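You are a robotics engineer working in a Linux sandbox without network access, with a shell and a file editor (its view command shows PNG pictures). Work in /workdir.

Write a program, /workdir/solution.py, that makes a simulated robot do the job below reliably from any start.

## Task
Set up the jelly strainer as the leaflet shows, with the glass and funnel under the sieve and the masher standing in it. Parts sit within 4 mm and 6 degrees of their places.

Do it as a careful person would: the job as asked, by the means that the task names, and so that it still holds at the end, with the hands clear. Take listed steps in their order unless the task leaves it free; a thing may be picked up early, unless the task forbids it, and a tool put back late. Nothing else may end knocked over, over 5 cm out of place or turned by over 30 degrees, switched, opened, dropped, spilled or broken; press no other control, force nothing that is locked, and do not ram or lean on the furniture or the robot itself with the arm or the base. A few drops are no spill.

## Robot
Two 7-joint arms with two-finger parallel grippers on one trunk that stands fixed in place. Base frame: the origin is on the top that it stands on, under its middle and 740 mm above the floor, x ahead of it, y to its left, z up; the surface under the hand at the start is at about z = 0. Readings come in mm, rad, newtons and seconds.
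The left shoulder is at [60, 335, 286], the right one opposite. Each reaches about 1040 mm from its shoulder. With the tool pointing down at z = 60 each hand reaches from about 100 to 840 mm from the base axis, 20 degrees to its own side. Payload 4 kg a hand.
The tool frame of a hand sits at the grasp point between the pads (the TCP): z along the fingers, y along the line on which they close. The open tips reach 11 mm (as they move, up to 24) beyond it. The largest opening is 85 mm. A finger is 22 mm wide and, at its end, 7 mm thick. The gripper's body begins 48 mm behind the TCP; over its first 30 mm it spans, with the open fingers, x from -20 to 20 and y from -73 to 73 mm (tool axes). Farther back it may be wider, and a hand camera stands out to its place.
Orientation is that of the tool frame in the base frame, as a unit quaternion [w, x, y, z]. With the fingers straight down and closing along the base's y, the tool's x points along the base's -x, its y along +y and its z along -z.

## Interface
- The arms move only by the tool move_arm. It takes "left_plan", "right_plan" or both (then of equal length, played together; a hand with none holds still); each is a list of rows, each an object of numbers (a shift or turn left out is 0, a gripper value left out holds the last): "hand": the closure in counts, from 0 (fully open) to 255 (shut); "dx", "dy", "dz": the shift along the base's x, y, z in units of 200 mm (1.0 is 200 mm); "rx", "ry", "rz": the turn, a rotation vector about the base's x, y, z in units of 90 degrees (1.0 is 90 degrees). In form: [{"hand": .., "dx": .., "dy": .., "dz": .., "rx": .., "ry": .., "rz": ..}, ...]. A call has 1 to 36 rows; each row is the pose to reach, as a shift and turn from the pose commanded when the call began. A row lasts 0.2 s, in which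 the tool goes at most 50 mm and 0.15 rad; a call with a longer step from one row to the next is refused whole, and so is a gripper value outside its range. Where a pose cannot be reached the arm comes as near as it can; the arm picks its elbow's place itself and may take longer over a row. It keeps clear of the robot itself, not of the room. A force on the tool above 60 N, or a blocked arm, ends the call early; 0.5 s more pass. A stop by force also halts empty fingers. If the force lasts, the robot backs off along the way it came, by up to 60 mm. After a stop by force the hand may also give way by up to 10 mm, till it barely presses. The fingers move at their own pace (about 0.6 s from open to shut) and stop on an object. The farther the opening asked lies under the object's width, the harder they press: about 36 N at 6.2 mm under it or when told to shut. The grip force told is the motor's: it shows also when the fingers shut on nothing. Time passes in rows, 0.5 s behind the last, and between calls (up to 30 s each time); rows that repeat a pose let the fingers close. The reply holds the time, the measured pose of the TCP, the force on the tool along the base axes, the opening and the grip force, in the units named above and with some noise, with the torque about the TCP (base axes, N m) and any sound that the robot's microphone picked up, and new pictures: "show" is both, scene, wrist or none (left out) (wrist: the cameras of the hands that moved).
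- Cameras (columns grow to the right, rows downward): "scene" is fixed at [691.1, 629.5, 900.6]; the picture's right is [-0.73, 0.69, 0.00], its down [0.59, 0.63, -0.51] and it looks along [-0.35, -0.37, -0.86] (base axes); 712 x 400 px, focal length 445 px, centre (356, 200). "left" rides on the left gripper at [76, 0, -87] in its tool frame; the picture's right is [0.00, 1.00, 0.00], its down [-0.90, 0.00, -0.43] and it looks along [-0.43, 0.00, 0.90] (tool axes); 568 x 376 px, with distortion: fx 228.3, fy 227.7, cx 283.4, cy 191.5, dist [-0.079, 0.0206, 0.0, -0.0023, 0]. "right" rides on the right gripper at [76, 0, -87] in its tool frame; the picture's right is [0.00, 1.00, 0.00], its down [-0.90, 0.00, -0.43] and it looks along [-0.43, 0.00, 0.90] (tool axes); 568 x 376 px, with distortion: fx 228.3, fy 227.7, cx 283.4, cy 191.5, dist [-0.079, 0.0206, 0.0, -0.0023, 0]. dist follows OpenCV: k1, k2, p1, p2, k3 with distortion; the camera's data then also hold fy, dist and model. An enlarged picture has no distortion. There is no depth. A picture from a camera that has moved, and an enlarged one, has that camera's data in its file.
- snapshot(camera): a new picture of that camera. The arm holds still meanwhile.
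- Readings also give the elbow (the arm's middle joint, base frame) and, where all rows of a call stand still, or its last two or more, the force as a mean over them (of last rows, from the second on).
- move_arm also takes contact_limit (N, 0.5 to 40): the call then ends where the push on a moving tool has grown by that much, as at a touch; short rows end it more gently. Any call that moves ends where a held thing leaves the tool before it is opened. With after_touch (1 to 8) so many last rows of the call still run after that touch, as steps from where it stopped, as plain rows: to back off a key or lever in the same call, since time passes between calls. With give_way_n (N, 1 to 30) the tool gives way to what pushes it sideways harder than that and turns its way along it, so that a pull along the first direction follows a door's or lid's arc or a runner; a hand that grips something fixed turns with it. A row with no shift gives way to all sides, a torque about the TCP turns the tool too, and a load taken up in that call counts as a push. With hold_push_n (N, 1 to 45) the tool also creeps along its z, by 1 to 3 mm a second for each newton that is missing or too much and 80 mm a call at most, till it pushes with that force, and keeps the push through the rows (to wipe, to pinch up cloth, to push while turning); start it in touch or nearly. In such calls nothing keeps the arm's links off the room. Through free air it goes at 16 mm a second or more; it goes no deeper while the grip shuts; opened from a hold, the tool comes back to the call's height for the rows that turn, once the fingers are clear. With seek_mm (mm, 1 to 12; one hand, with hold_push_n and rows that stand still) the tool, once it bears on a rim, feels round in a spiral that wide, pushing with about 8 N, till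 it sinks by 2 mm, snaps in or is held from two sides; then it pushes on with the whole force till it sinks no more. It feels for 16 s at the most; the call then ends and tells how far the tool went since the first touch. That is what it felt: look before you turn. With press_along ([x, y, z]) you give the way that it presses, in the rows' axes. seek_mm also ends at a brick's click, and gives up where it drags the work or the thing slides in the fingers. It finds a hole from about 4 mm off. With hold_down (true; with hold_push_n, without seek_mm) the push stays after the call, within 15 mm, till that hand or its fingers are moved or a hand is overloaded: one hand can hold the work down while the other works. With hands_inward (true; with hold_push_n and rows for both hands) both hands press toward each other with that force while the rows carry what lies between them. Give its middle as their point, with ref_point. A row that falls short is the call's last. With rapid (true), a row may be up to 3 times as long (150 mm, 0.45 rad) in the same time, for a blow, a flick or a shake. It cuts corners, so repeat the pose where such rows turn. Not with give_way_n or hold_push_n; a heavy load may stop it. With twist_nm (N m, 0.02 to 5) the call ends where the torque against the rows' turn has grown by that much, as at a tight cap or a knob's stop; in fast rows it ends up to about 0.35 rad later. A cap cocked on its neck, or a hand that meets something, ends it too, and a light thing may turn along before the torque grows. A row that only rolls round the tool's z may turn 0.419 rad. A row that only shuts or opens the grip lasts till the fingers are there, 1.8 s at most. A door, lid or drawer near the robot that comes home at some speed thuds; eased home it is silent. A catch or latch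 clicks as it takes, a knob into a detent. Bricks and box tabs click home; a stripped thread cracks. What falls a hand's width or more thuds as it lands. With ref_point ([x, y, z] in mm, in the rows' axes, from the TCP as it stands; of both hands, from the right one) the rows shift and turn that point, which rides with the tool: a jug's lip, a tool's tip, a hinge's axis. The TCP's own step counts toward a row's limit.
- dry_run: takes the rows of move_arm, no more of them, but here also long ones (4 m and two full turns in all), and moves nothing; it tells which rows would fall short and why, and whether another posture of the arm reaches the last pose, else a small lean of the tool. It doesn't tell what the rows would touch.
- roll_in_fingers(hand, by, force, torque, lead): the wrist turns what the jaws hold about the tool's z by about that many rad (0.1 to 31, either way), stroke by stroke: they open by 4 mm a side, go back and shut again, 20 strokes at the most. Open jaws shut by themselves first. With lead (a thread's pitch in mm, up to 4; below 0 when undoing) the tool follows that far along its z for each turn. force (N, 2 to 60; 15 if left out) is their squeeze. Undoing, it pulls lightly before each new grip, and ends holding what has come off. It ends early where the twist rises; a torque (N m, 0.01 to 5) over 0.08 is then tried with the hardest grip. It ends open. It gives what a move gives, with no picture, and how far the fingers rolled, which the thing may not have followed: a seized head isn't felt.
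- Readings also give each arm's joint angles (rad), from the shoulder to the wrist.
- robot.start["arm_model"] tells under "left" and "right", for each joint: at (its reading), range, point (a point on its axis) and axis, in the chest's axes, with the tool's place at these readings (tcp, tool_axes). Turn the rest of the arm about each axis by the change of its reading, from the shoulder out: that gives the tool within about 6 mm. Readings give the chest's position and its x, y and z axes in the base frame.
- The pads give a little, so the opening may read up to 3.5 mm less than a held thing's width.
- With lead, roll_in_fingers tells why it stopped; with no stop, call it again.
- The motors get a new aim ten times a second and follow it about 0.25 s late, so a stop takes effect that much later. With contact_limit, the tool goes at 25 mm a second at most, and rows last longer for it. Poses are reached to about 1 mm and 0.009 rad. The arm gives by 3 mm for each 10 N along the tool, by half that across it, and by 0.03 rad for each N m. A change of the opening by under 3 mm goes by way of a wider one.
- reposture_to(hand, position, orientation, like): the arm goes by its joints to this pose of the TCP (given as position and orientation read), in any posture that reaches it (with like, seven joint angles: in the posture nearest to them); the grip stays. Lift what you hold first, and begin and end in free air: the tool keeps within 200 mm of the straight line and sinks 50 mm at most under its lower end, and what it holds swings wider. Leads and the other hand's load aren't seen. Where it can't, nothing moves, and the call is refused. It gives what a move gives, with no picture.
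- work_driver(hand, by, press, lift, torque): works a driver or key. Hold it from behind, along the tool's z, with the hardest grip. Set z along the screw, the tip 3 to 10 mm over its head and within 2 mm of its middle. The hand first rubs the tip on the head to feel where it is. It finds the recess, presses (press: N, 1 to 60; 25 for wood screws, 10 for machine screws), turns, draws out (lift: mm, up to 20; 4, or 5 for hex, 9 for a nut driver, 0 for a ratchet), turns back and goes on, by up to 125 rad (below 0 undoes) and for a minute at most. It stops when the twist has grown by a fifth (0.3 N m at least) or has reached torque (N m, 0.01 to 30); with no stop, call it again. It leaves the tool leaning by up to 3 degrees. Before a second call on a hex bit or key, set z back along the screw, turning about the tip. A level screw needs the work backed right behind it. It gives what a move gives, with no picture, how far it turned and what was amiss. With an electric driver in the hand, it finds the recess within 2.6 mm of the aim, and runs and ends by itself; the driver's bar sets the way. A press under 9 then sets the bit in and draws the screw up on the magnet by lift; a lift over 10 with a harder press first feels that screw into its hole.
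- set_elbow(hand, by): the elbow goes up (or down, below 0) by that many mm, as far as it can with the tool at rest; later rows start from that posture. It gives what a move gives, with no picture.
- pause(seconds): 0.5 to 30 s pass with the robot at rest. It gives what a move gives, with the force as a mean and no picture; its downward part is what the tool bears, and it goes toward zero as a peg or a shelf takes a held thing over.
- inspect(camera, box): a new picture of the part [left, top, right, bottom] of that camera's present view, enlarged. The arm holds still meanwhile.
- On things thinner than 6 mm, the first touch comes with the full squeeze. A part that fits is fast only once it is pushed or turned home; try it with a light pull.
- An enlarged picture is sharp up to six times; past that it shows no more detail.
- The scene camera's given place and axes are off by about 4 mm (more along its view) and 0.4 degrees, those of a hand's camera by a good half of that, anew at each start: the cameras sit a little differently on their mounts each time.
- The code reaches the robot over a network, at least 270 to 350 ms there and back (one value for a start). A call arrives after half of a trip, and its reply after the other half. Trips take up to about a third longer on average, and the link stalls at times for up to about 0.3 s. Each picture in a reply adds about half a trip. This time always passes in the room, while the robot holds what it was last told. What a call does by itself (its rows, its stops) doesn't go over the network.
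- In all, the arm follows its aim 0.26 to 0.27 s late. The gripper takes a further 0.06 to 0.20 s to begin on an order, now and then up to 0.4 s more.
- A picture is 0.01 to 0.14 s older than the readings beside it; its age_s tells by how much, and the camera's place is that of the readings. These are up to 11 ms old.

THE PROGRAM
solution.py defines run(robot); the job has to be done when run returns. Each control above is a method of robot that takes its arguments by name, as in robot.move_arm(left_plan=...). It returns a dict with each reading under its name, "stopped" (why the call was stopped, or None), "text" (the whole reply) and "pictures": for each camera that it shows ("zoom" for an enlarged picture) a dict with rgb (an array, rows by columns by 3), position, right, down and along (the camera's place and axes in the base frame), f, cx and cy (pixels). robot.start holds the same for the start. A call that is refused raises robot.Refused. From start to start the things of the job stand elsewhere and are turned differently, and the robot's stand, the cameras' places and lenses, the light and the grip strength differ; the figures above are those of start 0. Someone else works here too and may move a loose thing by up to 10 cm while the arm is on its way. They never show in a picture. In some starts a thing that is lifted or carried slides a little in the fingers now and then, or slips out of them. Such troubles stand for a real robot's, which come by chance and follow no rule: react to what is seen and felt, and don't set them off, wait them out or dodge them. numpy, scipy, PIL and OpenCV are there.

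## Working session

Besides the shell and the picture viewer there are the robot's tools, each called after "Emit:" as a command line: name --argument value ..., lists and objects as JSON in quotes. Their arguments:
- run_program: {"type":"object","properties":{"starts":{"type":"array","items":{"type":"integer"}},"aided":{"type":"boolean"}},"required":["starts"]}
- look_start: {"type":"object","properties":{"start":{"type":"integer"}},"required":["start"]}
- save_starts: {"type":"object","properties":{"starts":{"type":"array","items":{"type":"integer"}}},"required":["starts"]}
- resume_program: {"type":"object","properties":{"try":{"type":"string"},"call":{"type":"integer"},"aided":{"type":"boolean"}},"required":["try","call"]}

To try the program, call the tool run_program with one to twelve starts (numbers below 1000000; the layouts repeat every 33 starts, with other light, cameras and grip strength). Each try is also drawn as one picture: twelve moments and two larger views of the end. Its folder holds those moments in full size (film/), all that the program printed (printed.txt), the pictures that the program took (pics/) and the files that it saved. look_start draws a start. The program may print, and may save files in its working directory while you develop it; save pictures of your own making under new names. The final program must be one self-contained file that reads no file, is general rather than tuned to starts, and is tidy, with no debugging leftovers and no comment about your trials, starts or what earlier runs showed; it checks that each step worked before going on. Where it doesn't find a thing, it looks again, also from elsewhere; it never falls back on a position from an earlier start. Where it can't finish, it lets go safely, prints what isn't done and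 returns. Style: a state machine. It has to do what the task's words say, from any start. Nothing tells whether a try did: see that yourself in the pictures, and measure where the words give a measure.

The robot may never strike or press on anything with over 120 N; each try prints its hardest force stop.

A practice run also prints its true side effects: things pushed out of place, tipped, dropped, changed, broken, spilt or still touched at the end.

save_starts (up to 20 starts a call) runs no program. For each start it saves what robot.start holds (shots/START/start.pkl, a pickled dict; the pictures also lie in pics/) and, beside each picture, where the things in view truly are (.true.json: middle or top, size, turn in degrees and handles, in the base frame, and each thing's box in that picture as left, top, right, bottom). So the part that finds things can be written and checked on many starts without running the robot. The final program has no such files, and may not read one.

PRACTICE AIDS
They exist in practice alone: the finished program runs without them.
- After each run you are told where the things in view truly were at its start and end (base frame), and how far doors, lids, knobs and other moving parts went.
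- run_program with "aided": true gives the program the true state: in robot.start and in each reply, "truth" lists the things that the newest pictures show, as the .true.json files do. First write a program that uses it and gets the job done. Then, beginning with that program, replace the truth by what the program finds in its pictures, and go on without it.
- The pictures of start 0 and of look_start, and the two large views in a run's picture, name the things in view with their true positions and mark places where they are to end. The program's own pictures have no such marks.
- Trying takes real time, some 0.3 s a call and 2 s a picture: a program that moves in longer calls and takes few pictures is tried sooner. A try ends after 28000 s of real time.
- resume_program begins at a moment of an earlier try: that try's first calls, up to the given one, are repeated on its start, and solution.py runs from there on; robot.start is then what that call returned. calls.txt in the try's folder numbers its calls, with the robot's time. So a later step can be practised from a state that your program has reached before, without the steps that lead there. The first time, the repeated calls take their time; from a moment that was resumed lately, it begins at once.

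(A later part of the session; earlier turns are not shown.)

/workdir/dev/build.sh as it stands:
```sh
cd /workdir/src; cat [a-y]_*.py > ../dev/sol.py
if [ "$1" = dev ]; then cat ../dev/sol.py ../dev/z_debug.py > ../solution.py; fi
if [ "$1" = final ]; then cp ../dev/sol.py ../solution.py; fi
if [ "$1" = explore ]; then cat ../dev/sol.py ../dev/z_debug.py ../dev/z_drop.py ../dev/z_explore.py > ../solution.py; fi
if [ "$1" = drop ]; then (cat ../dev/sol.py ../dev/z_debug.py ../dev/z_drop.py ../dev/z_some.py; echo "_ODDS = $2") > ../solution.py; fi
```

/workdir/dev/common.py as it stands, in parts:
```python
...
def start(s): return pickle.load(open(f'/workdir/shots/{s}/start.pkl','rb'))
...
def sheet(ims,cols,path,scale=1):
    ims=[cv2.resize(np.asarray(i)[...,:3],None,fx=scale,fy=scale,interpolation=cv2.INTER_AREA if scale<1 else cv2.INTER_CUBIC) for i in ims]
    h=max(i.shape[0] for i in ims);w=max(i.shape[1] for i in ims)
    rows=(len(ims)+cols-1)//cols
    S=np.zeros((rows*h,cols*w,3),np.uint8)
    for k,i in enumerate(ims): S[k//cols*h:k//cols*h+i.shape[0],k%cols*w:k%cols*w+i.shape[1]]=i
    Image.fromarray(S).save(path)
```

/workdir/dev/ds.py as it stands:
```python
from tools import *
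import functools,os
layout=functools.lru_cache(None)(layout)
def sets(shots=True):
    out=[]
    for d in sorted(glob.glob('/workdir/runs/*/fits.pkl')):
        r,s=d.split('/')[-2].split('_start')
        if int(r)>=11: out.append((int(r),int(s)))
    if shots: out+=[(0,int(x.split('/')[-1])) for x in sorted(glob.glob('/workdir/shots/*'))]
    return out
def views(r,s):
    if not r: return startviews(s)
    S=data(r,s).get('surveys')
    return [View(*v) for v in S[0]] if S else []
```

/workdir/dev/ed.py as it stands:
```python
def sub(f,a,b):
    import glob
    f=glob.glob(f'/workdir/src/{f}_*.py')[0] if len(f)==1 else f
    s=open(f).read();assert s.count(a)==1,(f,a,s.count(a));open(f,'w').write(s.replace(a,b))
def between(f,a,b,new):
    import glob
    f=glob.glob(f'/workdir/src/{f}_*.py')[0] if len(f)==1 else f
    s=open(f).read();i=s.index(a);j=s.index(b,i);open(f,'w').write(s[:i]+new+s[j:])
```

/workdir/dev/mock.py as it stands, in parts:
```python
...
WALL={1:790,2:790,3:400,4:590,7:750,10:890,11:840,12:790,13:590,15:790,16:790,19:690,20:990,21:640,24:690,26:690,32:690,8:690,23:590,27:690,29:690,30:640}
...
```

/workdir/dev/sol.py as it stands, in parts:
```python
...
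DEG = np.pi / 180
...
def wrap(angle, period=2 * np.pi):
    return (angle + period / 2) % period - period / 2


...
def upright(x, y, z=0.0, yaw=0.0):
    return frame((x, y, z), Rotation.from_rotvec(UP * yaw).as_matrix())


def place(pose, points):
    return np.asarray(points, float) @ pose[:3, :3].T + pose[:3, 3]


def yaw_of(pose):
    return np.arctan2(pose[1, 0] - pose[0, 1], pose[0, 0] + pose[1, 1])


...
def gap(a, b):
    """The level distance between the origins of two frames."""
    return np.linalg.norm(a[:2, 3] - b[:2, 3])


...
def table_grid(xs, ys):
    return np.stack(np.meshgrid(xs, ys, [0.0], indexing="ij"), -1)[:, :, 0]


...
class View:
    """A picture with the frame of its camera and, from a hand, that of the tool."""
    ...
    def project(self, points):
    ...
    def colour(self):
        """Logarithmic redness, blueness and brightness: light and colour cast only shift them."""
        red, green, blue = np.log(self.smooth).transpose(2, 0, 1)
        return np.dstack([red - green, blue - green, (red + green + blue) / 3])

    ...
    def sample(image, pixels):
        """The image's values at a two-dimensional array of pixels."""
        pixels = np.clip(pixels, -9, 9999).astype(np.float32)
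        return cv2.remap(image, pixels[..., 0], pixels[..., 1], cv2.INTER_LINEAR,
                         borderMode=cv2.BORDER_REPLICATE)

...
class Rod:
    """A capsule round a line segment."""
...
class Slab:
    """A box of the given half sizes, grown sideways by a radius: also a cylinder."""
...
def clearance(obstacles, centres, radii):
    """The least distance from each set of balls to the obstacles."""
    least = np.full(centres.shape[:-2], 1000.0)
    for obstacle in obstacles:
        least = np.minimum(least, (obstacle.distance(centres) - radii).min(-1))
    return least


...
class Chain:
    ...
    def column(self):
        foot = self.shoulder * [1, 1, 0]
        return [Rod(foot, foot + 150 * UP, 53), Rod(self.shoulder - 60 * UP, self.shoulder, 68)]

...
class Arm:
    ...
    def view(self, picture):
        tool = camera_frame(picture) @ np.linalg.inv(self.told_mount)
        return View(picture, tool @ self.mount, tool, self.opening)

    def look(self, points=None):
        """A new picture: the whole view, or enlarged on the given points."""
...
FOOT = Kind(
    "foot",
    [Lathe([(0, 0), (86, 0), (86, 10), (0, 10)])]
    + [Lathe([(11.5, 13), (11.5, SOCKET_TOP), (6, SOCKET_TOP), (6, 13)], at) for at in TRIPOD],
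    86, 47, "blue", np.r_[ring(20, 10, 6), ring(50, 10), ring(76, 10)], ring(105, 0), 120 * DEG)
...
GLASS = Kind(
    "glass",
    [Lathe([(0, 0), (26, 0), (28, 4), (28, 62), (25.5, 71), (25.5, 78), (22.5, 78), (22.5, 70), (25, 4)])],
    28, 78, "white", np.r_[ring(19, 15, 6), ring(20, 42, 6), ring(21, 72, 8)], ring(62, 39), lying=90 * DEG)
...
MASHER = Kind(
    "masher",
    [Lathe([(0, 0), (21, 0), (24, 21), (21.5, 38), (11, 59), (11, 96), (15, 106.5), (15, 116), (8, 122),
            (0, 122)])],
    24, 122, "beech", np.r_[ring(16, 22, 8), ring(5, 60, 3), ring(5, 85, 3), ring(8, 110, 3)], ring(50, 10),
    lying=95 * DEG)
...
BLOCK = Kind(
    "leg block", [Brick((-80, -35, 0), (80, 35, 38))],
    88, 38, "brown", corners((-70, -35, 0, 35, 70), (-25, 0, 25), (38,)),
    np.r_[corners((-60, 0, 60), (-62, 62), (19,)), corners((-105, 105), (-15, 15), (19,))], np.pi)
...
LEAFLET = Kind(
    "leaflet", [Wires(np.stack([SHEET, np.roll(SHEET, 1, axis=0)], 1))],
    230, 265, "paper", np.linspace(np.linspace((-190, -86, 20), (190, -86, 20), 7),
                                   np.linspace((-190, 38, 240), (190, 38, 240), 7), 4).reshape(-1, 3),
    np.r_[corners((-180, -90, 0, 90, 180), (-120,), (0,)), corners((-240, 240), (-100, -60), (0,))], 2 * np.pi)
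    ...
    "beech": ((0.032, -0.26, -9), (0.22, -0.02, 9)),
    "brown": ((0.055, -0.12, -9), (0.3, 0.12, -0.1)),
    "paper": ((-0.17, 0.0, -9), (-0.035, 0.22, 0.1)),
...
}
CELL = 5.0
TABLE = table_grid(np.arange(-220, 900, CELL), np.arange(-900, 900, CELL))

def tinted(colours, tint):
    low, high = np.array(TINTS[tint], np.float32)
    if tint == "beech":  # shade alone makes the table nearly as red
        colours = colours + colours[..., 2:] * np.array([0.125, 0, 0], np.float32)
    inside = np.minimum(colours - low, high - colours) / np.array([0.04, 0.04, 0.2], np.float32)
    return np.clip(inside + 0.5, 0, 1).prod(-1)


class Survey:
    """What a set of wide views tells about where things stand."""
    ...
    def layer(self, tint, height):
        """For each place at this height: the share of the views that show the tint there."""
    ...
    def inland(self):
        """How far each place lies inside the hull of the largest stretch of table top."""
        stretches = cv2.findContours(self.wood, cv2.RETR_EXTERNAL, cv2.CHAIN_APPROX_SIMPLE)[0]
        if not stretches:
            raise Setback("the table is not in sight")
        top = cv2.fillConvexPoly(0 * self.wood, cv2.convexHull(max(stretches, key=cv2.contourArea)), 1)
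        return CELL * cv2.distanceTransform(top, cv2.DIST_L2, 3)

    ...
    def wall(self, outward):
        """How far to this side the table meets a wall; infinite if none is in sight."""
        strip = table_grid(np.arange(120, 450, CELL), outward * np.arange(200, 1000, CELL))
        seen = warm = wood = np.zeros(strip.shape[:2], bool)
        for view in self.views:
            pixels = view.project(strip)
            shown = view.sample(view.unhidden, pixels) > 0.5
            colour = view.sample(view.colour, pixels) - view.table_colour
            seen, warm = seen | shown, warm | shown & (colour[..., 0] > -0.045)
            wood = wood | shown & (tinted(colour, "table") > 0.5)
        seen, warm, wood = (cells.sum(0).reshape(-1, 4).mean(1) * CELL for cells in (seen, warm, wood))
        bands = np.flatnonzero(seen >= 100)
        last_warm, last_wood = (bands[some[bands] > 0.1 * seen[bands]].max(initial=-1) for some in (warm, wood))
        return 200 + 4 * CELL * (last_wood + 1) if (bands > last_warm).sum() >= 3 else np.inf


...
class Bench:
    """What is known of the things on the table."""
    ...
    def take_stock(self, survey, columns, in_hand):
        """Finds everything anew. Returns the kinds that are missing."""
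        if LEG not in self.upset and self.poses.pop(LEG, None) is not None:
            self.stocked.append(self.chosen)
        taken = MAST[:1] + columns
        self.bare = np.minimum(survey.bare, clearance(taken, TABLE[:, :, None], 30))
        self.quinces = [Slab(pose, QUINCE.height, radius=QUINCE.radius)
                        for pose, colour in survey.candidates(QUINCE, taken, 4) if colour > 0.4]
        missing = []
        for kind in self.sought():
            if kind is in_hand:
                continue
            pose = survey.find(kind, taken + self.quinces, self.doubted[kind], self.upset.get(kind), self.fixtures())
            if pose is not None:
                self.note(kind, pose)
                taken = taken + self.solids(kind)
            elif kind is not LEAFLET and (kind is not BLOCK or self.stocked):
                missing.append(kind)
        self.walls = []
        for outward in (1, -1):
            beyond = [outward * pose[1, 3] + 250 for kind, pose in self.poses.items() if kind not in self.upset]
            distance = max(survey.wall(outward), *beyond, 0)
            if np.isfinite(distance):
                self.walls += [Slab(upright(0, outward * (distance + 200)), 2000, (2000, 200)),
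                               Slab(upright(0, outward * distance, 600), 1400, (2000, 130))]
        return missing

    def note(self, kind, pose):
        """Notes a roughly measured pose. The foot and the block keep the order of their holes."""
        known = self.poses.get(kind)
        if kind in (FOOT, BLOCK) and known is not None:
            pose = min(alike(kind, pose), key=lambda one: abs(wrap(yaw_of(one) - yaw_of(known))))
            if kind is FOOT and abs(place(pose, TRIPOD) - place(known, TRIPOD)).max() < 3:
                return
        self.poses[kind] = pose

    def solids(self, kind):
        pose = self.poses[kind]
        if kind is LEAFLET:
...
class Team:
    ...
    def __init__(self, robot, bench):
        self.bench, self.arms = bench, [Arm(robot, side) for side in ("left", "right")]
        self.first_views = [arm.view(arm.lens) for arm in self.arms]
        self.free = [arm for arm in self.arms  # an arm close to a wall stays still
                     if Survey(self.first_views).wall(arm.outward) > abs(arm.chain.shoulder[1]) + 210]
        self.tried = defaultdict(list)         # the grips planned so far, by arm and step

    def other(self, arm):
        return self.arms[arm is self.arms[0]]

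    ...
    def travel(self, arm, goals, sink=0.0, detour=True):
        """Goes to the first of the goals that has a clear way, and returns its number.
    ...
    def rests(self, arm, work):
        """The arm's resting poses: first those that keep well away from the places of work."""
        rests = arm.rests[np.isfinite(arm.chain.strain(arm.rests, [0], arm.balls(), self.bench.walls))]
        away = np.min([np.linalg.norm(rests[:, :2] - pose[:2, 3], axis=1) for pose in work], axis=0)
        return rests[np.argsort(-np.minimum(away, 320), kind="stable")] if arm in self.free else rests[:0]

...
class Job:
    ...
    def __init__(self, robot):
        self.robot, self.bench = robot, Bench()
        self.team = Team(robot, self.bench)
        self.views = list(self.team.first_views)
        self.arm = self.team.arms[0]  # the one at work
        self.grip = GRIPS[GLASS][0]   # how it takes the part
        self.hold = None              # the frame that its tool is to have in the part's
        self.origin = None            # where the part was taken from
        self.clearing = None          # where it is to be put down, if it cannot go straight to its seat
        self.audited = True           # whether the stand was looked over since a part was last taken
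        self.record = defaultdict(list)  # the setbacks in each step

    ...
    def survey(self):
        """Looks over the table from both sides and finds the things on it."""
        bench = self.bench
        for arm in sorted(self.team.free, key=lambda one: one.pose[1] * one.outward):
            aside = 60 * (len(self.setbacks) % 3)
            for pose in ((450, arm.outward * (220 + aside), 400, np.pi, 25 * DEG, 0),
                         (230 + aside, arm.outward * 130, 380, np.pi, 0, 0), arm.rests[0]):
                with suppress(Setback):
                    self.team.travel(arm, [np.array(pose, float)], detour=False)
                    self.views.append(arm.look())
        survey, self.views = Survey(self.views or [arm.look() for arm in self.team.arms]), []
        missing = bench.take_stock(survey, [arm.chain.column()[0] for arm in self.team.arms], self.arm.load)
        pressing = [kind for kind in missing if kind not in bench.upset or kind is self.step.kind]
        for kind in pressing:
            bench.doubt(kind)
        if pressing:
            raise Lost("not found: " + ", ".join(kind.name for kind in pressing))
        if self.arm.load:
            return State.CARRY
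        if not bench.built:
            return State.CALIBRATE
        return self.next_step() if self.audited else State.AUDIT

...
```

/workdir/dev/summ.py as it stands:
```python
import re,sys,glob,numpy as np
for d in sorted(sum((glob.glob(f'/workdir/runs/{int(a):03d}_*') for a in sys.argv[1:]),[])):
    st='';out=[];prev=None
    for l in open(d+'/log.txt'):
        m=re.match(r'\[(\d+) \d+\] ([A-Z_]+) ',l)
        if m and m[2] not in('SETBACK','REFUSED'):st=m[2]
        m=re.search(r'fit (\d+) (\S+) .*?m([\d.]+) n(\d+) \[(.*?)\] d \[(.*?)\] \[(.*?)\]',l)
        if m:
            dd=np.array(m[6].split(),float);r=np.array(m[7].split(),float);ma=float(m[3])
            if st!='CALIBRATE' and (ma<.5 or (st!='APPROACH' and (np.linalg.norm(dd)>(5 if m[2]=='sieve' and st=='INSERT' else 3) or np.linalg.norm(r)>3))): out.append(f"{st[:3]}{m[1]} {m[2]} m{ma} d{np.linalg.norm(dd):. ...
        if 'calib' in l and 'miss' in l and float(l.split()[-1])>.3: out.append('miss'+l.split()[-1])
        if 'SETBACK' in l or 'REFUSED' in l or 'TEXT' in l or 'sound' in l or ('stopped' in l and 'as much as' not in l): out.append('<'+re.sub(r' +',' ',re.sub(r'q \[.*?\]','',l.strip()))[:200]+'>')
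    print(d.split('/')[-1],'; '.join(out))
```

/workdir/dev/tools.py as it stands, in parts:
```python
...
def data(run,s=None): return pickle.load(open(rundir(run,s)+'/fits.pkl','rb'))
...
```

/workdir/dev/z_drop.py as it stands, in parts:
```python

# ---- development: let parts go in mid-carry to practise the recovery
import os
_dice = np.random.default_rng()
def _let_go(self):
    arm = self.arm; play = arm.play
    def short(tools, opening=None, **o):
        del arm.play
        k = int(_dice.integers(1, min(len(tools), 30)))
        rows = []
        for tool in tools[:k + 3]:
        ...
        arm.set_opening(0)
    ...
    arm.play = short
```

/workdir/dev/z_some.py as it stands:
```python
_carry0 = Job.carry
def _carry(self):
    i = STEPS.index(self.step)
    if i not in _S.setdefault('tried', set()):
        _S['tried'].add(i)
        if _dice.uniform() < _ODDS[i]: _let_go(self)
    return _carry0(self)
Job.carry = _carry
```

View /workdir/v/a.png

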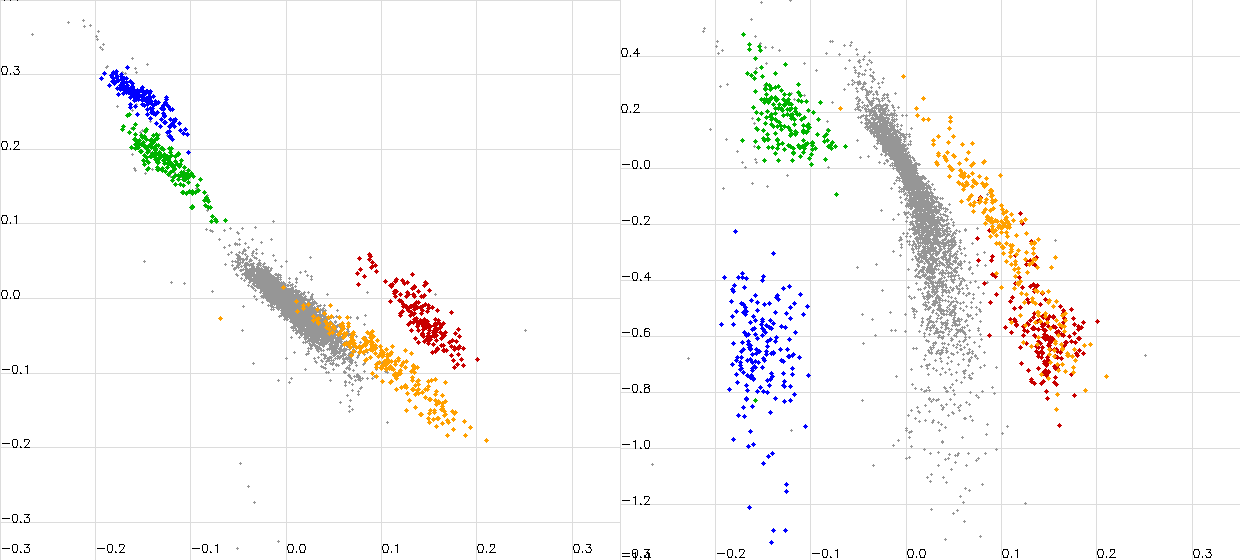

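```bash
cd /workdir/dev; python - <<'E'
from ed import *
sub('f','''"brown": ((0.055, -0.12, -9), (0.3, 0.12, -0.1)),''','''"brown": ((0.068, -0.2, -9), (0.3, 0.11, 0.0)),''')
sub('f','''CELL = 5.0
''','''# Shade and warm light redden the table too; for the woods, so much of all three counts as redness.
REDNESS = {"beech": (1, 0, 0.125), "brown": (1, 0.9, 0)}
CELL = 5.0
''')
between('f','''    if tint == "beech"''','''    inside =''','''    if tint in REDNESS:
        colours = np.dstack([colours @ np.array(REDNESS[tint], np.float32), colours[..., 1:]])
''')
E
sh build.sh dev; cat > fe.py <<'E'
from ds import *
import sys
def test(a):
    r,s=a;V=views(r,s);T=layout(s%33)
    if not V:return []
    B=Bench();S=Survey(V);rec={};of=S.fits
    def fits(k,*a):rec[k]=of(k,*a);return rec[k]
    S.fits=fits;B.take_stock(S,[Rod((60,y,0),(60,y,150),53) for y in(330,-330)],None);o=[]
    for k in rec:
        vis=max(v.sample(v.unhidden,v.project(place(T[k][0],k.body))[None]).mean() for v in V)
        if vis>.9 or r:
            lim=40 if k is LEAFLET else 15
            good=max([(c*f.match**2,c,f.match) for f,c in rec[k] if gap(f.pose,T[k][0])<lim],default=(0,0,0));bad=max([c*f.match**2 for f,c in rec[k] if gap(f.pose,T[k][0])>=lim]+[.01])
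            p=B.poses.get(k);o.append((k.name,r,s,good[0]/bad,good[1],good[2],999 if p is None else gap(p,T[k][0]),0 if p is None or not k.period else abs(wrap(yaw_of(p)-yaw_of(T[k][0]),k.period))/DEG))
    return o
if __name__=='__main__':
    from multiprocessing import Pool
    A=[a for a in sets() if bool(a[0])==(sys.argv[1]=='runs') and a[0]>=int((sys.argv[2:] or [0])[0])]
    with Pool(2) as P:R=sum(P.map(test,A,1),[])
    for k in dict.fromkeys(x[0] for x in R):
        X=[x for x in R if x[0]==k];ok=[x for x in X if x[3]>1]
        print(k,len(X),'wrong',len(X)-len(ok),'| ratio',' '.join(f'{x[1]}/{x[2]}:{x[3]:.1f}({x[4]:.2f},{x[5]:.2f})' for x in sorted(X,key=lambda x:x[3])[:5]),'| gap',' '.join(f'{x[2]}:{x[6]:.0f}' for x in sorted(ok,key=lambda x:-x[6])[:3]),'| yaw',' '.join(f'{x[2]}:{x[7]:.0f}' for x in sorted(ok,key=lambda x:-x[7])[:4] if x[7]))
E
time OMP_NUM_THREADS=1 timeout 570 python fe.py runs
```

```text
foot 39 wrong 0 | ratio 14/0:15.6(0.84,0.65) 17/14:16.1(0.97,0.77) 19/25:16.4(0.93,0.77) 17/15:17.3(0.93,0.75) 19/26:17.6(0.94,0.77) | gap 8:7 21:6 18:5 | yaw 19:1 18:1 13:1 28:1
hoop 39 wrong 0 | ratio 14/0:16.1(0.55,0.54) 15/5:16.6(0.74,0.62) 18/21:19.6(0.79,0.70) 19/25:20.2(0.78,0.81) 17/13:20.3(0.64,0.61) | gap 8:8 10:6 22:5 | yaw 37:1 17:1 14:1 16:1
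funnel 39 wrong 0 | ratio 17/16:22.8(0.87,0.63) 14/0:25.6(0.69,0.61) 16/36:30.4(0.73,0.64) 14/3:30.7(0.82,0.61) 20/30:31.4(0.93,0.75) | gap 36:7 22:6 69:6 | yaw 
leg block 39 wrong 0 | ratio 17/16:2.9(0.75,0.69) 19/24:3.7(0.81,0.58) 16/36:3.8(0.85,0.68) 14/3:3.9(0.89,0.69) 20/69:4.0(0.78,0.69) | gap 8:9 24:8 0:8 | yaw 6:1 17:1 18:1 0:1
sieve 39 wrong 0 | ratio 16/36:5.7(0.88,0.64) 20/69:7.4(0.91,0.62) 14/3:7.4(0.87,0.62) 14/10:9.1(0.86,0.67) 16/9:9.6(0.77,0.62) | gap 36:5 69:5 24:5 | yaw 
glass 39 wrong 0 | ratio 15/23:3.8(0.86,0.61) 20/69:4.4(0.79,0.59) 17/16:5.1(0.75,0.54) 19/25:5.1(0.78,0.61) 16/36:5.4(0.76,0.67) | gap 32:8 8:7 22:6 | yaw 
masher 39 wrong 0 | ratio 19/24:7.6(0.71,0.60) 20/29:7.9(0.78,0.60) 15/27:9.0(0.77,0.57) 16/1:9.3(0.76,0.61) 17/16:10.0(0.85,0.65) | gap 8:8 24:7 15:6 | yaw 
leaflet 39 wrong 0 | ratio 18/21:2.2(0.82,0.66) 20/69:2.2(0.78,0.65) 14/0:2.2(0.54,0.72) 20/40:2.3(0.73,0.75) 14/3:2.4(0.54,0.76) | gap 22:7 8:6 25:5 | yaw 36:1 8:1 69:1 6:1
real	1m42.311s
user	3m18.923s
sys	0m2.578s
```

```bash
cd /workdir/dev; time OMP_NUM_THREADS=1 timeout 570 python fe.py shots
```

```text
foot 45 wrong 1 | ratio 0/48:0.0(0.00,0.00) 0/135:6.9(0.55,0.59) 0/1:7.2(0.89,0.61) 0/66:7.3(0.61,0.53) 0/64:8.2(0.82,0.51) | gap 41:6 61:6 62:6 | yaw 43:41 66:14 135:4 31:1
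leg block 62 wrong 4 | ratio 0/15:0.0(0.00,0.00) 0/29:0.0(0.00,0.00) 0/48:0.0(0.00,0.00) 0/81:0.0(0.00,0.00) 0/46:2.7(0.75,0.81) | gap 31:13 8:9 0:7 | yaw 74:2 50:2 58:1 0:1
masher 78 wrong 3 | ratio 0/27:0.0(0.00,0.00) 0/48:0.0(0.00,0.00) 0/62:0.0(0.00,0.00) 0/64:2.9(0.70,0.50) 0/56:4.2(0.68,0.49) | gap 56:13 8:12 2:10 | yaw 
sieve 57 wrong 1 | ratio 0/48:0.0(0.00,0.00) 0/76:5.2(0.64,0.65) 0/15:6.6(0.82,0.57) 0/9:6.7(0.76,0.58) 0/10:6.9(0.76,0.68) | gap 36:5 69:5 75:5 | yaw 
glass 48 wrong 6 | ratio 0/15:0.0(0.00,0.00) 0/26:0.0(0.00,0.00) 0/27:0.0(0.00,0.00) 0/48:0.0(0.00,0.00) 0/59:0.0(0.00,0.00) | gap 8:8 74:6 73:6 | yaw 
funnel 27 wrong 0 | ratio 0/135:17.5(0.75,0.56) 0/168:21.6(0.83,0.66) 0/3:22.6(0.78,0.55) 0/51:23.8(0.61,0.63) 0/6:24.4(0.72,0.63) | gap 22:7 64:5 3:5 | yaw 
hoop 2 wrong 0 | ratio 0/25:13.9(0.51,0.80) 0/58:23.1(0.60,0.82) | gap 25:4 58:3 | yaw 25:0 58:0
real	1m34.959s
user	3m4.542s
sys	0m0.886s
```

```bash
cd /workdir/dev; OMP_NUM_THREADS=1 python - <<'E'
from ds import *
W=defaultdict(list)
for r,s in sets():
    V=views(r,s)
    if not V: continue
    W[s%33].append(('S' if r else '')+f"{Survey(V).wall(1):.0f}"+('' if np.isinf(Survey(V).wall(-1)) else f"/{Survey(V).wall(-1):.0f}"))
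    for i,v in enumerate(V):
        c=v.table_colour
        if c[0]-c[1]<.13 or c[0]>.22: print('odd',r,s,i,c)
for k in sorted(W):
    if set(W[k])-{'inf','Sinf'}:print(k,*W[k],end=' | ')
print()
for s,k in((48,FOOT),(15,BLOCK),(29,BLOCK),(27,MASHER),(62,MASHER),(26,GLASS),(59,GLASS)):
    S=Survey(views(0,s));p=layout(s%33)[k][0];i,j=np.unravel_index(np.linalg.norm(TABLE-p[:3,3],axis=-1).argmin(),TABLE.shape[:2]);print(s,k.name,'inland',S.inland[i,j],[v.table_colour for v in S.views])
E
```

```text
odd 14 20 2 [ 0.03 -0.09  5.23]
odd 14 20 3 [ 0.03 -0.09  5.29]
odd 14 20 4 [ 0.03 -0.09  5.19]
odd 15 4 5 [ 0.02 -0.09  5.29]
odd 15 4 6 [ 0.03 -0.1   5.28]
odd 15 4 7 [ 0.03 -0.09  5.26]
odd 20 30 3 [ 0.04 -0.09  5.09]
odd 0 64 0 [ 0.03 -0.09  5.31]
0 Sinf/880 inf inf inf | 1 S800 800 820 | 2 S820 800 800 | 3 S500 S420 S420 420 500/880 420 480 420 420 | 4 S680 S700 inf inf/760 inf | 5 Sinf/640 inf 780 | 6 Sinf/1000 inf inf | 7 S760 S760 S760 S760 760 760 | 8 S720 inf inf inf | 9 S820 inf inf inf | 10 S900 900 900 920 | 11 S960 860 860 860 | 12 S820 800 820 800 | 13 S620 inf inf inf | 14 Sinf/620 780 inf inf | 15 S820 820 inf/460 800 | 16 S820 inf inf | 17 Sinf/640 inf inf | 18 Sinf/640 inf inf | 19 S820 inf inf | 21 S660 660 inf | 22 Sinf/900 inf 780 | 23 S660 inf inf | 24 S700 inf inf/400 | 25 Sinf/640 inf inf | 26 S720 inf inf | 27 S720 inf inf | 28 Sinf/900 inf 760 | 29 S820 inf inf inf inf inf | 30 S720 inf inf | 31 Sinf/900 inf inf | 32 S720 inf inf | 
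48 foot inland 0.0 [array([ 0.18, -0.24,  4.82], dtype=float32), array([ 0.16, -0.2 ,  4.92], dtype=float32)]
15 leg block inland 0.0 [array([ 0.15, -0.19,  4.57], dtype=float32), array([ 0.13, -0.15,  4.89], dtype=float32)]
29 leg block inland 0.0 [array([ 0.08, -0.13,  5.17], dtype=float32), array([ 0.09, -0.13,  5.28], dtype=float32)]
27 masher inland 114.6 [array([ 0.14, -0.21,  5.02], dtype=float32), array([ 0.15, -0.2 ,  5.05], dtype=float32)]
62 masher inland 133.7 [array([ 0.08, -0.12,  5.19], dtype=float32), array([ 0.1 , -0.13,  5.26], dtype=float32)]
26 glass inland 138.475 [array([ 0.14, -0.19,  4.69], dtype=float32), array([ 0.15, -0.17,  4.99], dtype=float32)]
59 glass inland 133.7 [array([ 0.13, -0.16,  4.84], dtype=float32), array([ 0.07, -0.13,  4.94], dtype=float32)]
```

```bash
cd /workdir/dev; OMP_NUM_THREADS=1 python - <<'E'
from ds import *
ims=[]
for s in (48,57,102):
    print(s,Survey(views(0,s)).wall(1),Survey(views(0,s)).wall(-1))
    for v in views(0,s):
        im=v.picture['rgb'].copy()
        for y in range(-1000,1001,100):
            if abs(y)>=200:
                for u in v.project(np.linspace((120,y,0),(450,y,0),12)):cv2.circle(im,tuple(u.round().astype(int).tolist()),2,(0,255,0) if y>0 else (255,0,255),-1)
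        ims.append(im)
    ims.append(cv2.resize(start(s)['pictures']['scene']['rgb'],(568,319)))
sheet(ims,3,'/workdir/v/a.png',.7)
E
```

```text
48 inf 460.0
57 inf 400.0
102 420.0 inf
```

View /workdir/v/a.png

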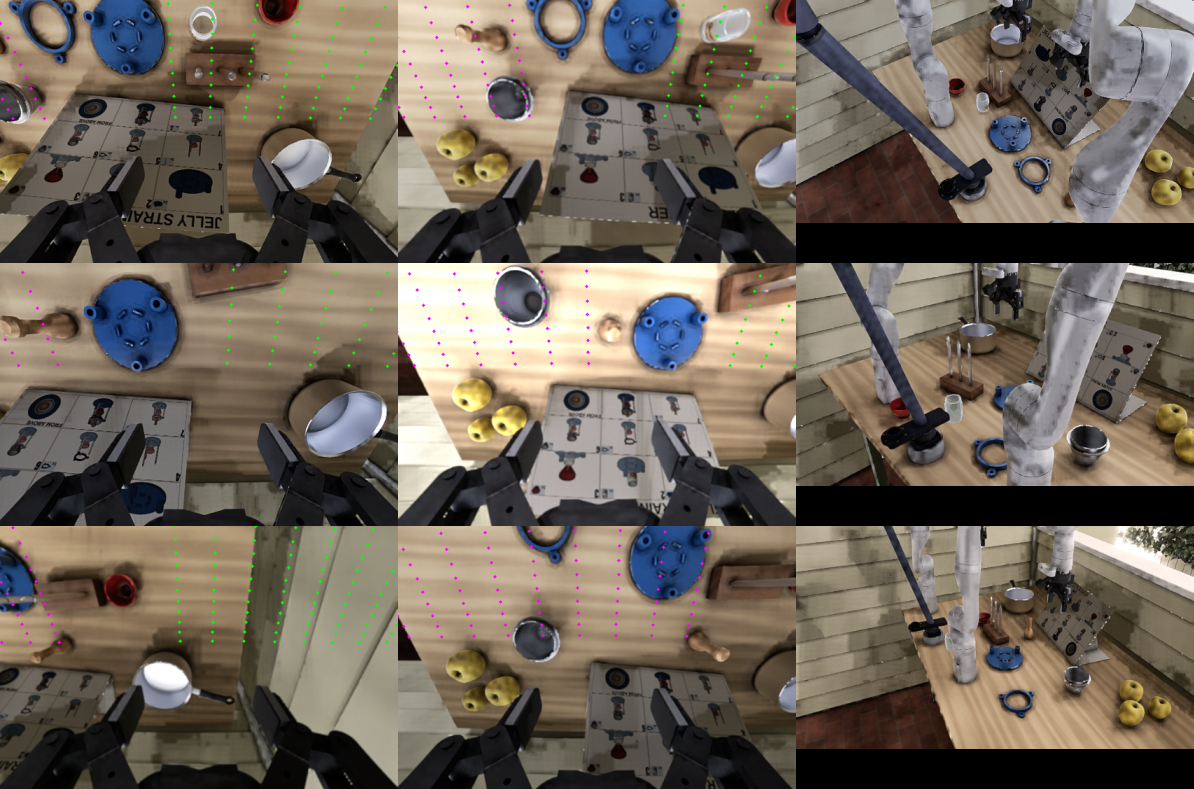

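```bash
cd /workdir/dev; OMP_NUM_THREADS=1 python - <<'E'
from ds import *
from mock import WALL
rows=[];tb=[];sun=[]
for r,s in sets():
    V=views(r,s);w=WALL.get(s%33);m=0
    for v in V:
        f=lambda P:(lambda px:(v.sample(v.colour,px)-v.table_colour)[v.sample(v.unhidden,px)>.5])(v.project(P))
        if w:
            c=f(table_grid(np.arange(120,450,10),w+np.arange(50,250,10)))
            if len(c)>100: rows.append([s,*np.median(c,0),*np.percentile(c@[1,.9,0],[50,90])])
        y0=layout(s%33)[LEAFLET][0][1,3];P=table_grid(np.arange(120,450,10),y0+np.arange(-450,450,10));c=f(P)
        if len(c)>100:
            tb.append([s,np.percentile(c@[1,.9,0],10)]);px=v.project(P);m=max(m,(v.sample(v.smooth,px)[v.sample(v.unhidden,px)>.5][:,1]>245).mean())
    sun.append((round(m,2),r,s))
rows=np.array(rows);print(np.percentile(rows[:,1:],[0,5,50,95,100],axis=0).round(3));print(np.percentile(rows[rows[:,0]%33==3][:,1:],[0,50,100],axis=0).round(3));print(np.percentile(np.array(tb)[:,1],[0,1,5,50]).round(3));print([(float(a),b,c) for a,b,c in sorted(sun)[::-1][:16]])
E
```

```text
[[-0.14  0.02 -0.37 -0.06 -0.05]
 [-0.13  0.04 -0.21 -0.06 -0.04]
 [-0.1   0.08  0.06 -0.04 -0.02]
 [-0.07  0.1   0.28 -0.01  0.  ]
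 [-0.06  0.11  0.41 -0.01  0.15]]
[[-0.13  0.09  0.07 -0.05 -0.04]
 [-0.11  0.09  0.1  -0.03 -0.01]
 [-0.1   0.11  0.41 -0.01  0.15]]
[-0.25 -0.2  -0.13 -0.02]
[(0.38, 0, 57), (0.03, 15, 11), (0.02, 0, 11), (0.01, 15, 4), (0.01, 0, 135), (0.0, 20, 69), (0.0, 20, 40), (0.0, 20, 37), (0.0, 20, 32), (0.0, 20, 30), (0.0, 20, 29), (0.0, 19, 26), (0.0, 19, 25), (0.0, 19, 24), (0.0, 19, 22), (0.0, 18, 21)]
```

```bash
cd /workdir/dev; python - <<'E'
from ed import *
sub('f','''            shown = view.sample(view.unhidden, pixels) > 0.5
''','''            shown = (view.sample(view.unhidden, pixels) > 0.5) & (view.sample(view.smooth, pixels)[..., 0] < GLARE)
''')
sub('f',"            seen, warm = seen | shown, warm | shown & (colour[..., 0] > -0.045)\n","            seen, warm = seen | shown, warm | shown & (colour[..., 0] + 0.1 * colour[..., 2].clip(0) > -0.045)\n")
sub('f',"CELL = 5.0\n","GLARE = 258  # the smoothed value from which a pixel is too bright to tell its colour\nCELL = 5.0\n")
between('g','''        self.walls = []
        for outward''','''    def note(self''','''        return missing

    def note_walls(self, survey):
        """Notes the walls at the sides, with room for cupboards. They lie well beyond the work."""
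        self.walls = []
        for outward in (1, -1):
            beyond = [outward * pose[1, 3] + 250 for kind, pose in self.poses.items() if kind not in self.upset]
            distance = max(survey.wall(outward), *beyond, 0)
            if np.isfinite(distance):
                self.walls += [Slab(upright(0, outward * (distance + 200)), 2000, (2000, 200)),
                               Slab(upright(0, outward * distance, 600), 1400, (2000, 130))]

''')
between('h','''        self.first_views = [''','''    def other(''','''        self.free = []                  # the arms that may move
        self.tried = defaultdict(list)  # the grips planned so far, by arm and step

    def enlist(self, views):
        """Frees the arms that the views show to be far enough from the walls."""
        self.bench.note_walls(Survey(views))
        self.free = [arm for arm in self.arms
                     if arm in self.free or clearance(self.bench.walls, arm.chain.shoulder[None], 0) > 210]

''')
sub('i',"        self.views = list(self.team.first_views)\n","        self.first_views = [arm.view(arm.lens) for arm in self.team.arms]\n        self.team.enlist(self.first_views)\n")
between('i','''        bench = self.bench
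        for arm in sorted(self.team.free''','''        pressing =''','''        bench, team = self.bench, self.team
        views = [] if bench.poses else list(self.first_views)
        for arm in sorted(team.free, key=lambda one: one.pose[1] * one.outward):
            aside = 60 * (len(self.setbacks) % 3)
            for pose in ((450, arm.outward * (220 + aside), 400, np.pi, 25 * DEG, 0),
                         (230 + aside, arm.outward * 130, 380, np.pi, 0, 0), arm.rests[0]):
                with suppress(Setback):
                    team.travel(arm, [np.array(pose, float)], detour=False)
                    views.append(arm.look())
        survey = Survey(views or [arm.look() for arm in team.arms])
        missing = bench.take_stock(survey, [arm.chain.column()[0] for arm in team.arms], self.arm.load)
        if not bench.built:
            team.enlist(self.first_views + views)
''')
E
sh build.sh dev; OMP_NUM_THREADS=1 python - <<'E'
from ds import *
W=defaultdict(list)
for r,s in sets():
    V=views(r,s)
    if not V: continue
    W[s%33].append(('S' if r else '')+f"{Survey(V).wall(1):.0f}"+('' if np.isinf(Survey(V).wall(-1)) else f"/{Survey(V).wall(-1):.0f}"))
for k in sorted(W):
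    if set(W[k])-{'inf','Sinf'}:print(k,*[w for w in W[k] if w!='inf' or k==3],end=' | ')
E
OMP_NUM_THREADS=1 python mock.py 0 3 4| cut -c1-150
```

```text
0 Sinf/880 | 1 S800 800 820 | 2 S820 800 800 | 3 S500 S420 S420 420 500 420 480 420 420 | 4 S680 S700 | 5 Sinf/640 780 | 6 Sinf/1000 | 7 S760 S760 S760 S760 760 | 8 S720 | 9 S820 | 10 S900 900 900 920 | 11 S960 860 860 860 | 12 S820 800 820 800 | 13 S620 | 14 Sinf/620 780 | 15 S820 820 800 | 16 S820 | 17 Sinf/640 | 18 Sinf/640 | 19 S820 | 21 S660 660 | 22 Sinf/900 780 | 23 S660 | 24 S700 inf/340 | 25 Sinf/640 | 26 S720 | 27 S720 | 28 Sinf/900 760 | 29 S820 | 30 S720 | 31 Sinf/900 | 32 S720 | 3/0 r-12 r-12 r r12 r12 r r r t279 e3 cpu12 sl0.08 
4/0 r r r l l l r12 r t340 e5 cpu21 sl0.09 
```

Emit:
run_program --starts '[57,48,29]' --aided true

```text
start 57: the program ran to its end; ended at 502 s after 242 calls; force stops 0; side effects: none; picture: runs/023_start57/film.png
truly, at the start (base frame, mm): strainer foot middle [376.0, 2.0, 24.0], turned -85.0 degrees; strainer leg middle [263.0, 245.0, 107.0], turned -80.0 degrees; strainer leg middle [271.0, 196.0, 107.0], turned -80.0 degrees; strainer leg middle [280.0, 146.0, 107.0], turned -80.0 degrees; jelly glass middle [149.0, 70.0, 39.0], turned 119.0 degrees; jam funnel middle [34.0, 200.0, 23.0], turned 11.0 degrees; sieve hoop middle [133.0, -135.0, 8.0], turned 7.0 degrees; cone sieve middle [303.0, -324.0, 42.0], turned -45.0 degrees; wooden masher middle [367.0, -146.0, 61.0], turned -149.0 degrees; leg block middle [271.0, 196.0, 19.0], turned -80.0 degrees; leaflet middle [623.0, -102.0, 133.0], turned -94.0 degrees; windfall quince middle [603.0, -426.0, 42.0], turned -90.0 degrees; stewing pan middle [580.0, 505.0, 46.0], turned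 75.0 degrees
truly, at the end (base frame, mm): strainer foot middle [376.0, 2.0, 24.0], turned -85.0 degrees; strainer leg middle [346.0, -62.0, 112.0], turned -80.0 degrees; strainer leg middle [335.0, 59.0, 112.0], turned -80.0 degrees; strainer leg middle [445.0, 8.0, 112.0], turned -80.0 degrees; jelly glass middle [374.0, 3.0, 52.0], turned 119.0 degrees; jam funnel middle [374.0, 3.0, 100.0], turned -19.0 degrees; sieve hoop middle [368.0, 13.0, 199.0], turned 35.0 degrees; cone sieve middle [375.0, 2.0, 180.0], turned -44.0 degrees; wooden masher middle [375.0, 2.0, 203.0], turned -149.0 degrees; leg block middle [271.0, 196.0, 19.0], turned -81.0 degrees
approach: the hoop is not where it was
The strainer is set up.

start 48: the program ran to its end; ended at 661 s after 310 calls; force stops 0; side effects: none; picture: runs/023_start48/film.png
truly, at the start (base frame, mm): strainer foot middle [247.0, 100.0, 24.0], turned -90.0 degrees; strainer leg middle [323.0, 368.0, 107.0], turned -91.0 degrees; strainer leg middle [322.0, 318.0, 107.0], turned -91.0 degrees; strainer leg middle [321.0, 268.0, 107.0], turned -91.0 degrees; jelly glass middle [230.0, 278.0, 39.0], turned 29.0 degrees; jam funnel middle [186.0, 433.0, 23.0], turned 9.0 degrees; sieve hoop middle [233.0, -85.0, 8.0], turned -90.0 degrees; cone sieve middle [387.0, -206.0, 42.0], turned -8.0 degrees; wooden masher middle [255.0, -241.0, 61.0], turned 113.0 degrees; leaflet middle [498.0, 120.0, 133.0], turned -96.0 degrees; leg block middle [322.0, 318.0, 19.0], turned -91.0 degrees
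truly, at the end (base frame, mm): strainer foot middle [247.0, 100.0, 24.0], turned -90.0 degrees; strainer leg middle [212.0, 39.0, 112.0], turned -91.0 degrees; strainer leg middle [212.0, 161.0, 112.0], turned -91.0 degrees; strainer leg middle [317.0, 100.0, 112.0], turned -91.0 degrees; jelly glass middle [246.0, 100.0, 52.0], turned 15.0 degrees; jam funnel middle [246.0, 100.0, 100.0], turned 3.0 degrees; sieve hoop middle [260.0, 99.0, 199.0], turned -90.0 degrees; cone sieve middle [247.0, 99.0, 180.0], turned -8.0 degrees; wooden masher middle [247.0, 100.0, 203.0], turned 115.0 degrees; leg block middle [322.0, 318.0, 19.0], turned -91.0 degrees; windfall quince middle [521.0, -411.0, 42.0], turned 10.0 degrees
carry: stopped in row 8 (right hand): the held thing left the tool; the commanded pose is now the measured one
approach: the sieve is not where it was
The strainer is set up.

start 29: the program ran to its end; ended at 447 s after 229 calls; force stops 0; side effects: none; picture: runs/023_start29/film.png
truly, at the start (base frame, mm): strainer foot middle [295.0, 9.0, 24.0], turned 8.0 degrees; strainer leg middle [367.0, 259.0, 107.0], turned -103.0 degrees; strainer leg middle [355.0, 211.0, 107.0], turned -103.0 degrees; strainer leg middle [344.0, 162.0, 107.0], turned -103.0 degrees; jelly glass middle [95.0, 50.0, 39.0], turned -174.0 degrees; jam funnel middle [202.0, 255.0, 23.0], turned -117.0 degrees; sieve hoop middle [197.0, -207.0, 8.0], turned 102.0 degrees; cone sieve middle [433.0, -303.0, 42.0], turned 109.0 degrees; wooden masher middle [350.0, -147.0, 61.0], turned -155.0 degrees; leaflet middle [596.0, 41.0, 133.0], turned -71.0 degrees; leg block middle [355.0, 211.0, 19.0], turned -103.0 degrees; windfall quince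 middle [603.0, -426.0, 42.0], turned -90.0 degrees; windfall quince middle [521.0, -511.0, 42.0], turned 10.0 degrees; windfall quince middle [645.0, -528.0, 37.0], turned -40.0 degrees
truly, at the end (base frame, mm): strainer foot middle [295.0, 9.0, 24.0], turned 8.0 degrees; strainer leg middle [239.0, -34.0, 112.0], turned -107.0 degrees; strainer leg middle [285.0, 79.0, 112.0], turned -103.0 degrees; strainer leg middle [359.0, -17.0, 112.0], turned -103.0 degrees; jelly glass middle [293.0, 8.0, 52.0], turned -174.0 degrees; jam funnel middle [294.0, 8.0, 100.0], turned -117.0 degrees; sieve hoop middle [285.0, 2.0, 199.0], turned 128.0 degrees; cone sieve middle [295.0, 9.0, 180.0], turned 108.0 degrees; wooden masher middle [295.0, 10.0, 203.0], turned -155.0 degrees; leg block middle [355.0, 211.0, 19.0], turned -103.0 degrees
The strainer is set up.
```

```bash
cd /workdir/dev; OMP_NUM_THREADS=1 python summ.py 23 | cut -c1-700; grep -h stock ../runs/023_start{57,48}/log.txt | cut -c1-230; OMP_NUM_THREADS=1 python fe.py runs 23 | cut -c1-130; OMP_NUM_THREADS=1 python - <<'E'
from ds import *
ims=[]
for s,i in((57,0),(57,1),(48,0)):
    S=Survey([View(*v) for v in data(23,s)['surveys'][i]]);ims.append(np.dstack([S.layer('table',0)*255,S.wood*120,(S.inland>0)*120]).astype(np.uint8)[::-1,::-1])
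V=data(23,57)['surveys'][1]
ims+=[cv2.resize(v[0]['rgb'],(360,238)) for v in V]
sheet(ims,3,'/workdir/v/a.png')
E
```

```text
023_start29 INS34 leg m0.85 d25.2 r0.6; INS44 sieve m0.64 d5.1 r2.5; AUD53 glass m0.65 d3.8 r1.0; AUD55 leg m0.0 d0.0 r0.0
023_start48 <[49 119] move r 9 [242.6, 161.5, 183.9] F [1.1, -0.8, 0.3] w 0.1 15.9 stopped in row 8 (right hand): the held thing left the tool; the commanded pose is now the measured one>; <[49 119] SETBACK stopped in row 8 (right hand): the held thing left the tool; the commanded pose is now the measured one>; EXA14 glass m0.68 d75.3 r178.6; INS32 leg m0.88 d14.6 r0.2; APP45 sieve m0.1 d1.8 r0.0; <[223 464] SETBACK the sieve is not where it was>; INS61 masher m0.85 d17.7 r0.6; AUD67 leg m0.0 d0.0 r0.0
023_start57 APP12 glass m0.42 d2.7 r0.0; GRA13 glass m0.39 d0.3 r0.0; APP37 hoop m0.11 d12.8 r12.4; <[143 294] SETBACK the hoop is not where it was>; AUD63 leg m0.0 d0.0 r0.0
[7 14]   stock {'foot': (374, 4, 5), 'hoop': (135, -152, -23), 'funnel': (32, 199, 0), 'leg block': (276, 193, 99), 'sieve': (302, -325, 0), 'glass': (147, 67, 0), 'masher': (368, -150, 0), 'leaflet': (622, -100, -95)} 1 720.0 inf
[159 319]   stock {'foot': (376, 3, 5), 'hoop': (214, -149, -20), 'leg block': (274, 196, 99), 'sieve': (302, -324, 0), 'masher': (367, -144, 0), 'leaflet': (623, -102, -94)} 3 720.0 inf
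[12 25]   stock {'foot': (250, 101, 0), 'hoop': (221, -85, 0), 'funnel': (187, 432, 0), 'leg block': (323, 318, 89), 'sieve': (387, -206, 0), 'glass': (230, 277, 0), 'masher': (256, -240, 0), 'leaflet': (500, 118, -96)} 3 920.0 in
[66 152]   stock {'foot': (248, 100, 0), 'hoop': (220, -85, 0), 'funnel': (186, 434, 0), 'leg block': (322, 319, 89), 'sieve': (388, -207, 0), 'masher': (255, -240, 0), 'leaflet': (498, 120, -97), 'glass': (233, 276, -46)} 3 920.0
[238 487]   stock {'foot': (246, 99, 0), 'leg block': (322, 318, 89), 'sieve': (441, -212, 135), 'masher': (255, -240, 0), 'leaflet': (740, -791, -90)} 1 920.0 inf
foot 3 wrong 0 | ratio 23/48:16.5(0.94,0.75) 23/57:16.7(0.95,0.78) 23/29:29.9(0.96,0.75) | gap 29:3 48:3 57:3 | yaw 48:0 29:0 57:0
hoop 3 wrong 0 | ratio 23/48:21.1(0.77,0.74) 23/29:23.0(0.69,0.73) 23/57:24.4(0.87,0.76) | gap 57:5 29:5 48:0 | yaw 29:0 48:0 57:0
funnel 3 wrong 0 | ratio 23/48:43.5(0.86,0.71) 23/29:47.0(0.95,0.70) 23/57:48.4(0.86,0.75) | gap 57:2 29:2 48:1 | yaw 
leg block 3 wrong 0 | ratio 23/57:3.6(0.88,0.63) 23/29:6.0(0.89,0.80) 23/48:7.3(0.86,0.82) | gap 57:6 48:1 29:1 | yaw 57:1 48:0 29
sieve 3 wrong 0 | ratio 23/57:13.8(0.75,0.63) 23/48:23.6(0.78,0.62) 23/29:32.4(0.87,0.65) | gap 29:3 57:2 48:0 | yaw 
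glass 3 wrong 0 | ratio 23/57:3.8(0.82,0.62) 23/29:6.1(0.75,0.58) 23/48:13.6(0.70,0.64) | gap 57:4 48:1 29:0 | yaw 
masher 3 wrong 0 | ratio 23/29:9.7(0.79,0.57) 23/48:14.3(0.68,0.59) 23/57:33.3(0.71,0.69) | gap 57:4 29:3 48:1 | yaw 
leaflet 3 wrong 0 | ratio 23/57:2.3(0.73,0.70) 23/48:3.2(0.51,0.74) 23/29:3.8(0.73,0.82) | gap 48:3 57:2 29:1 | yaw 57:1 48:0 29:0
```

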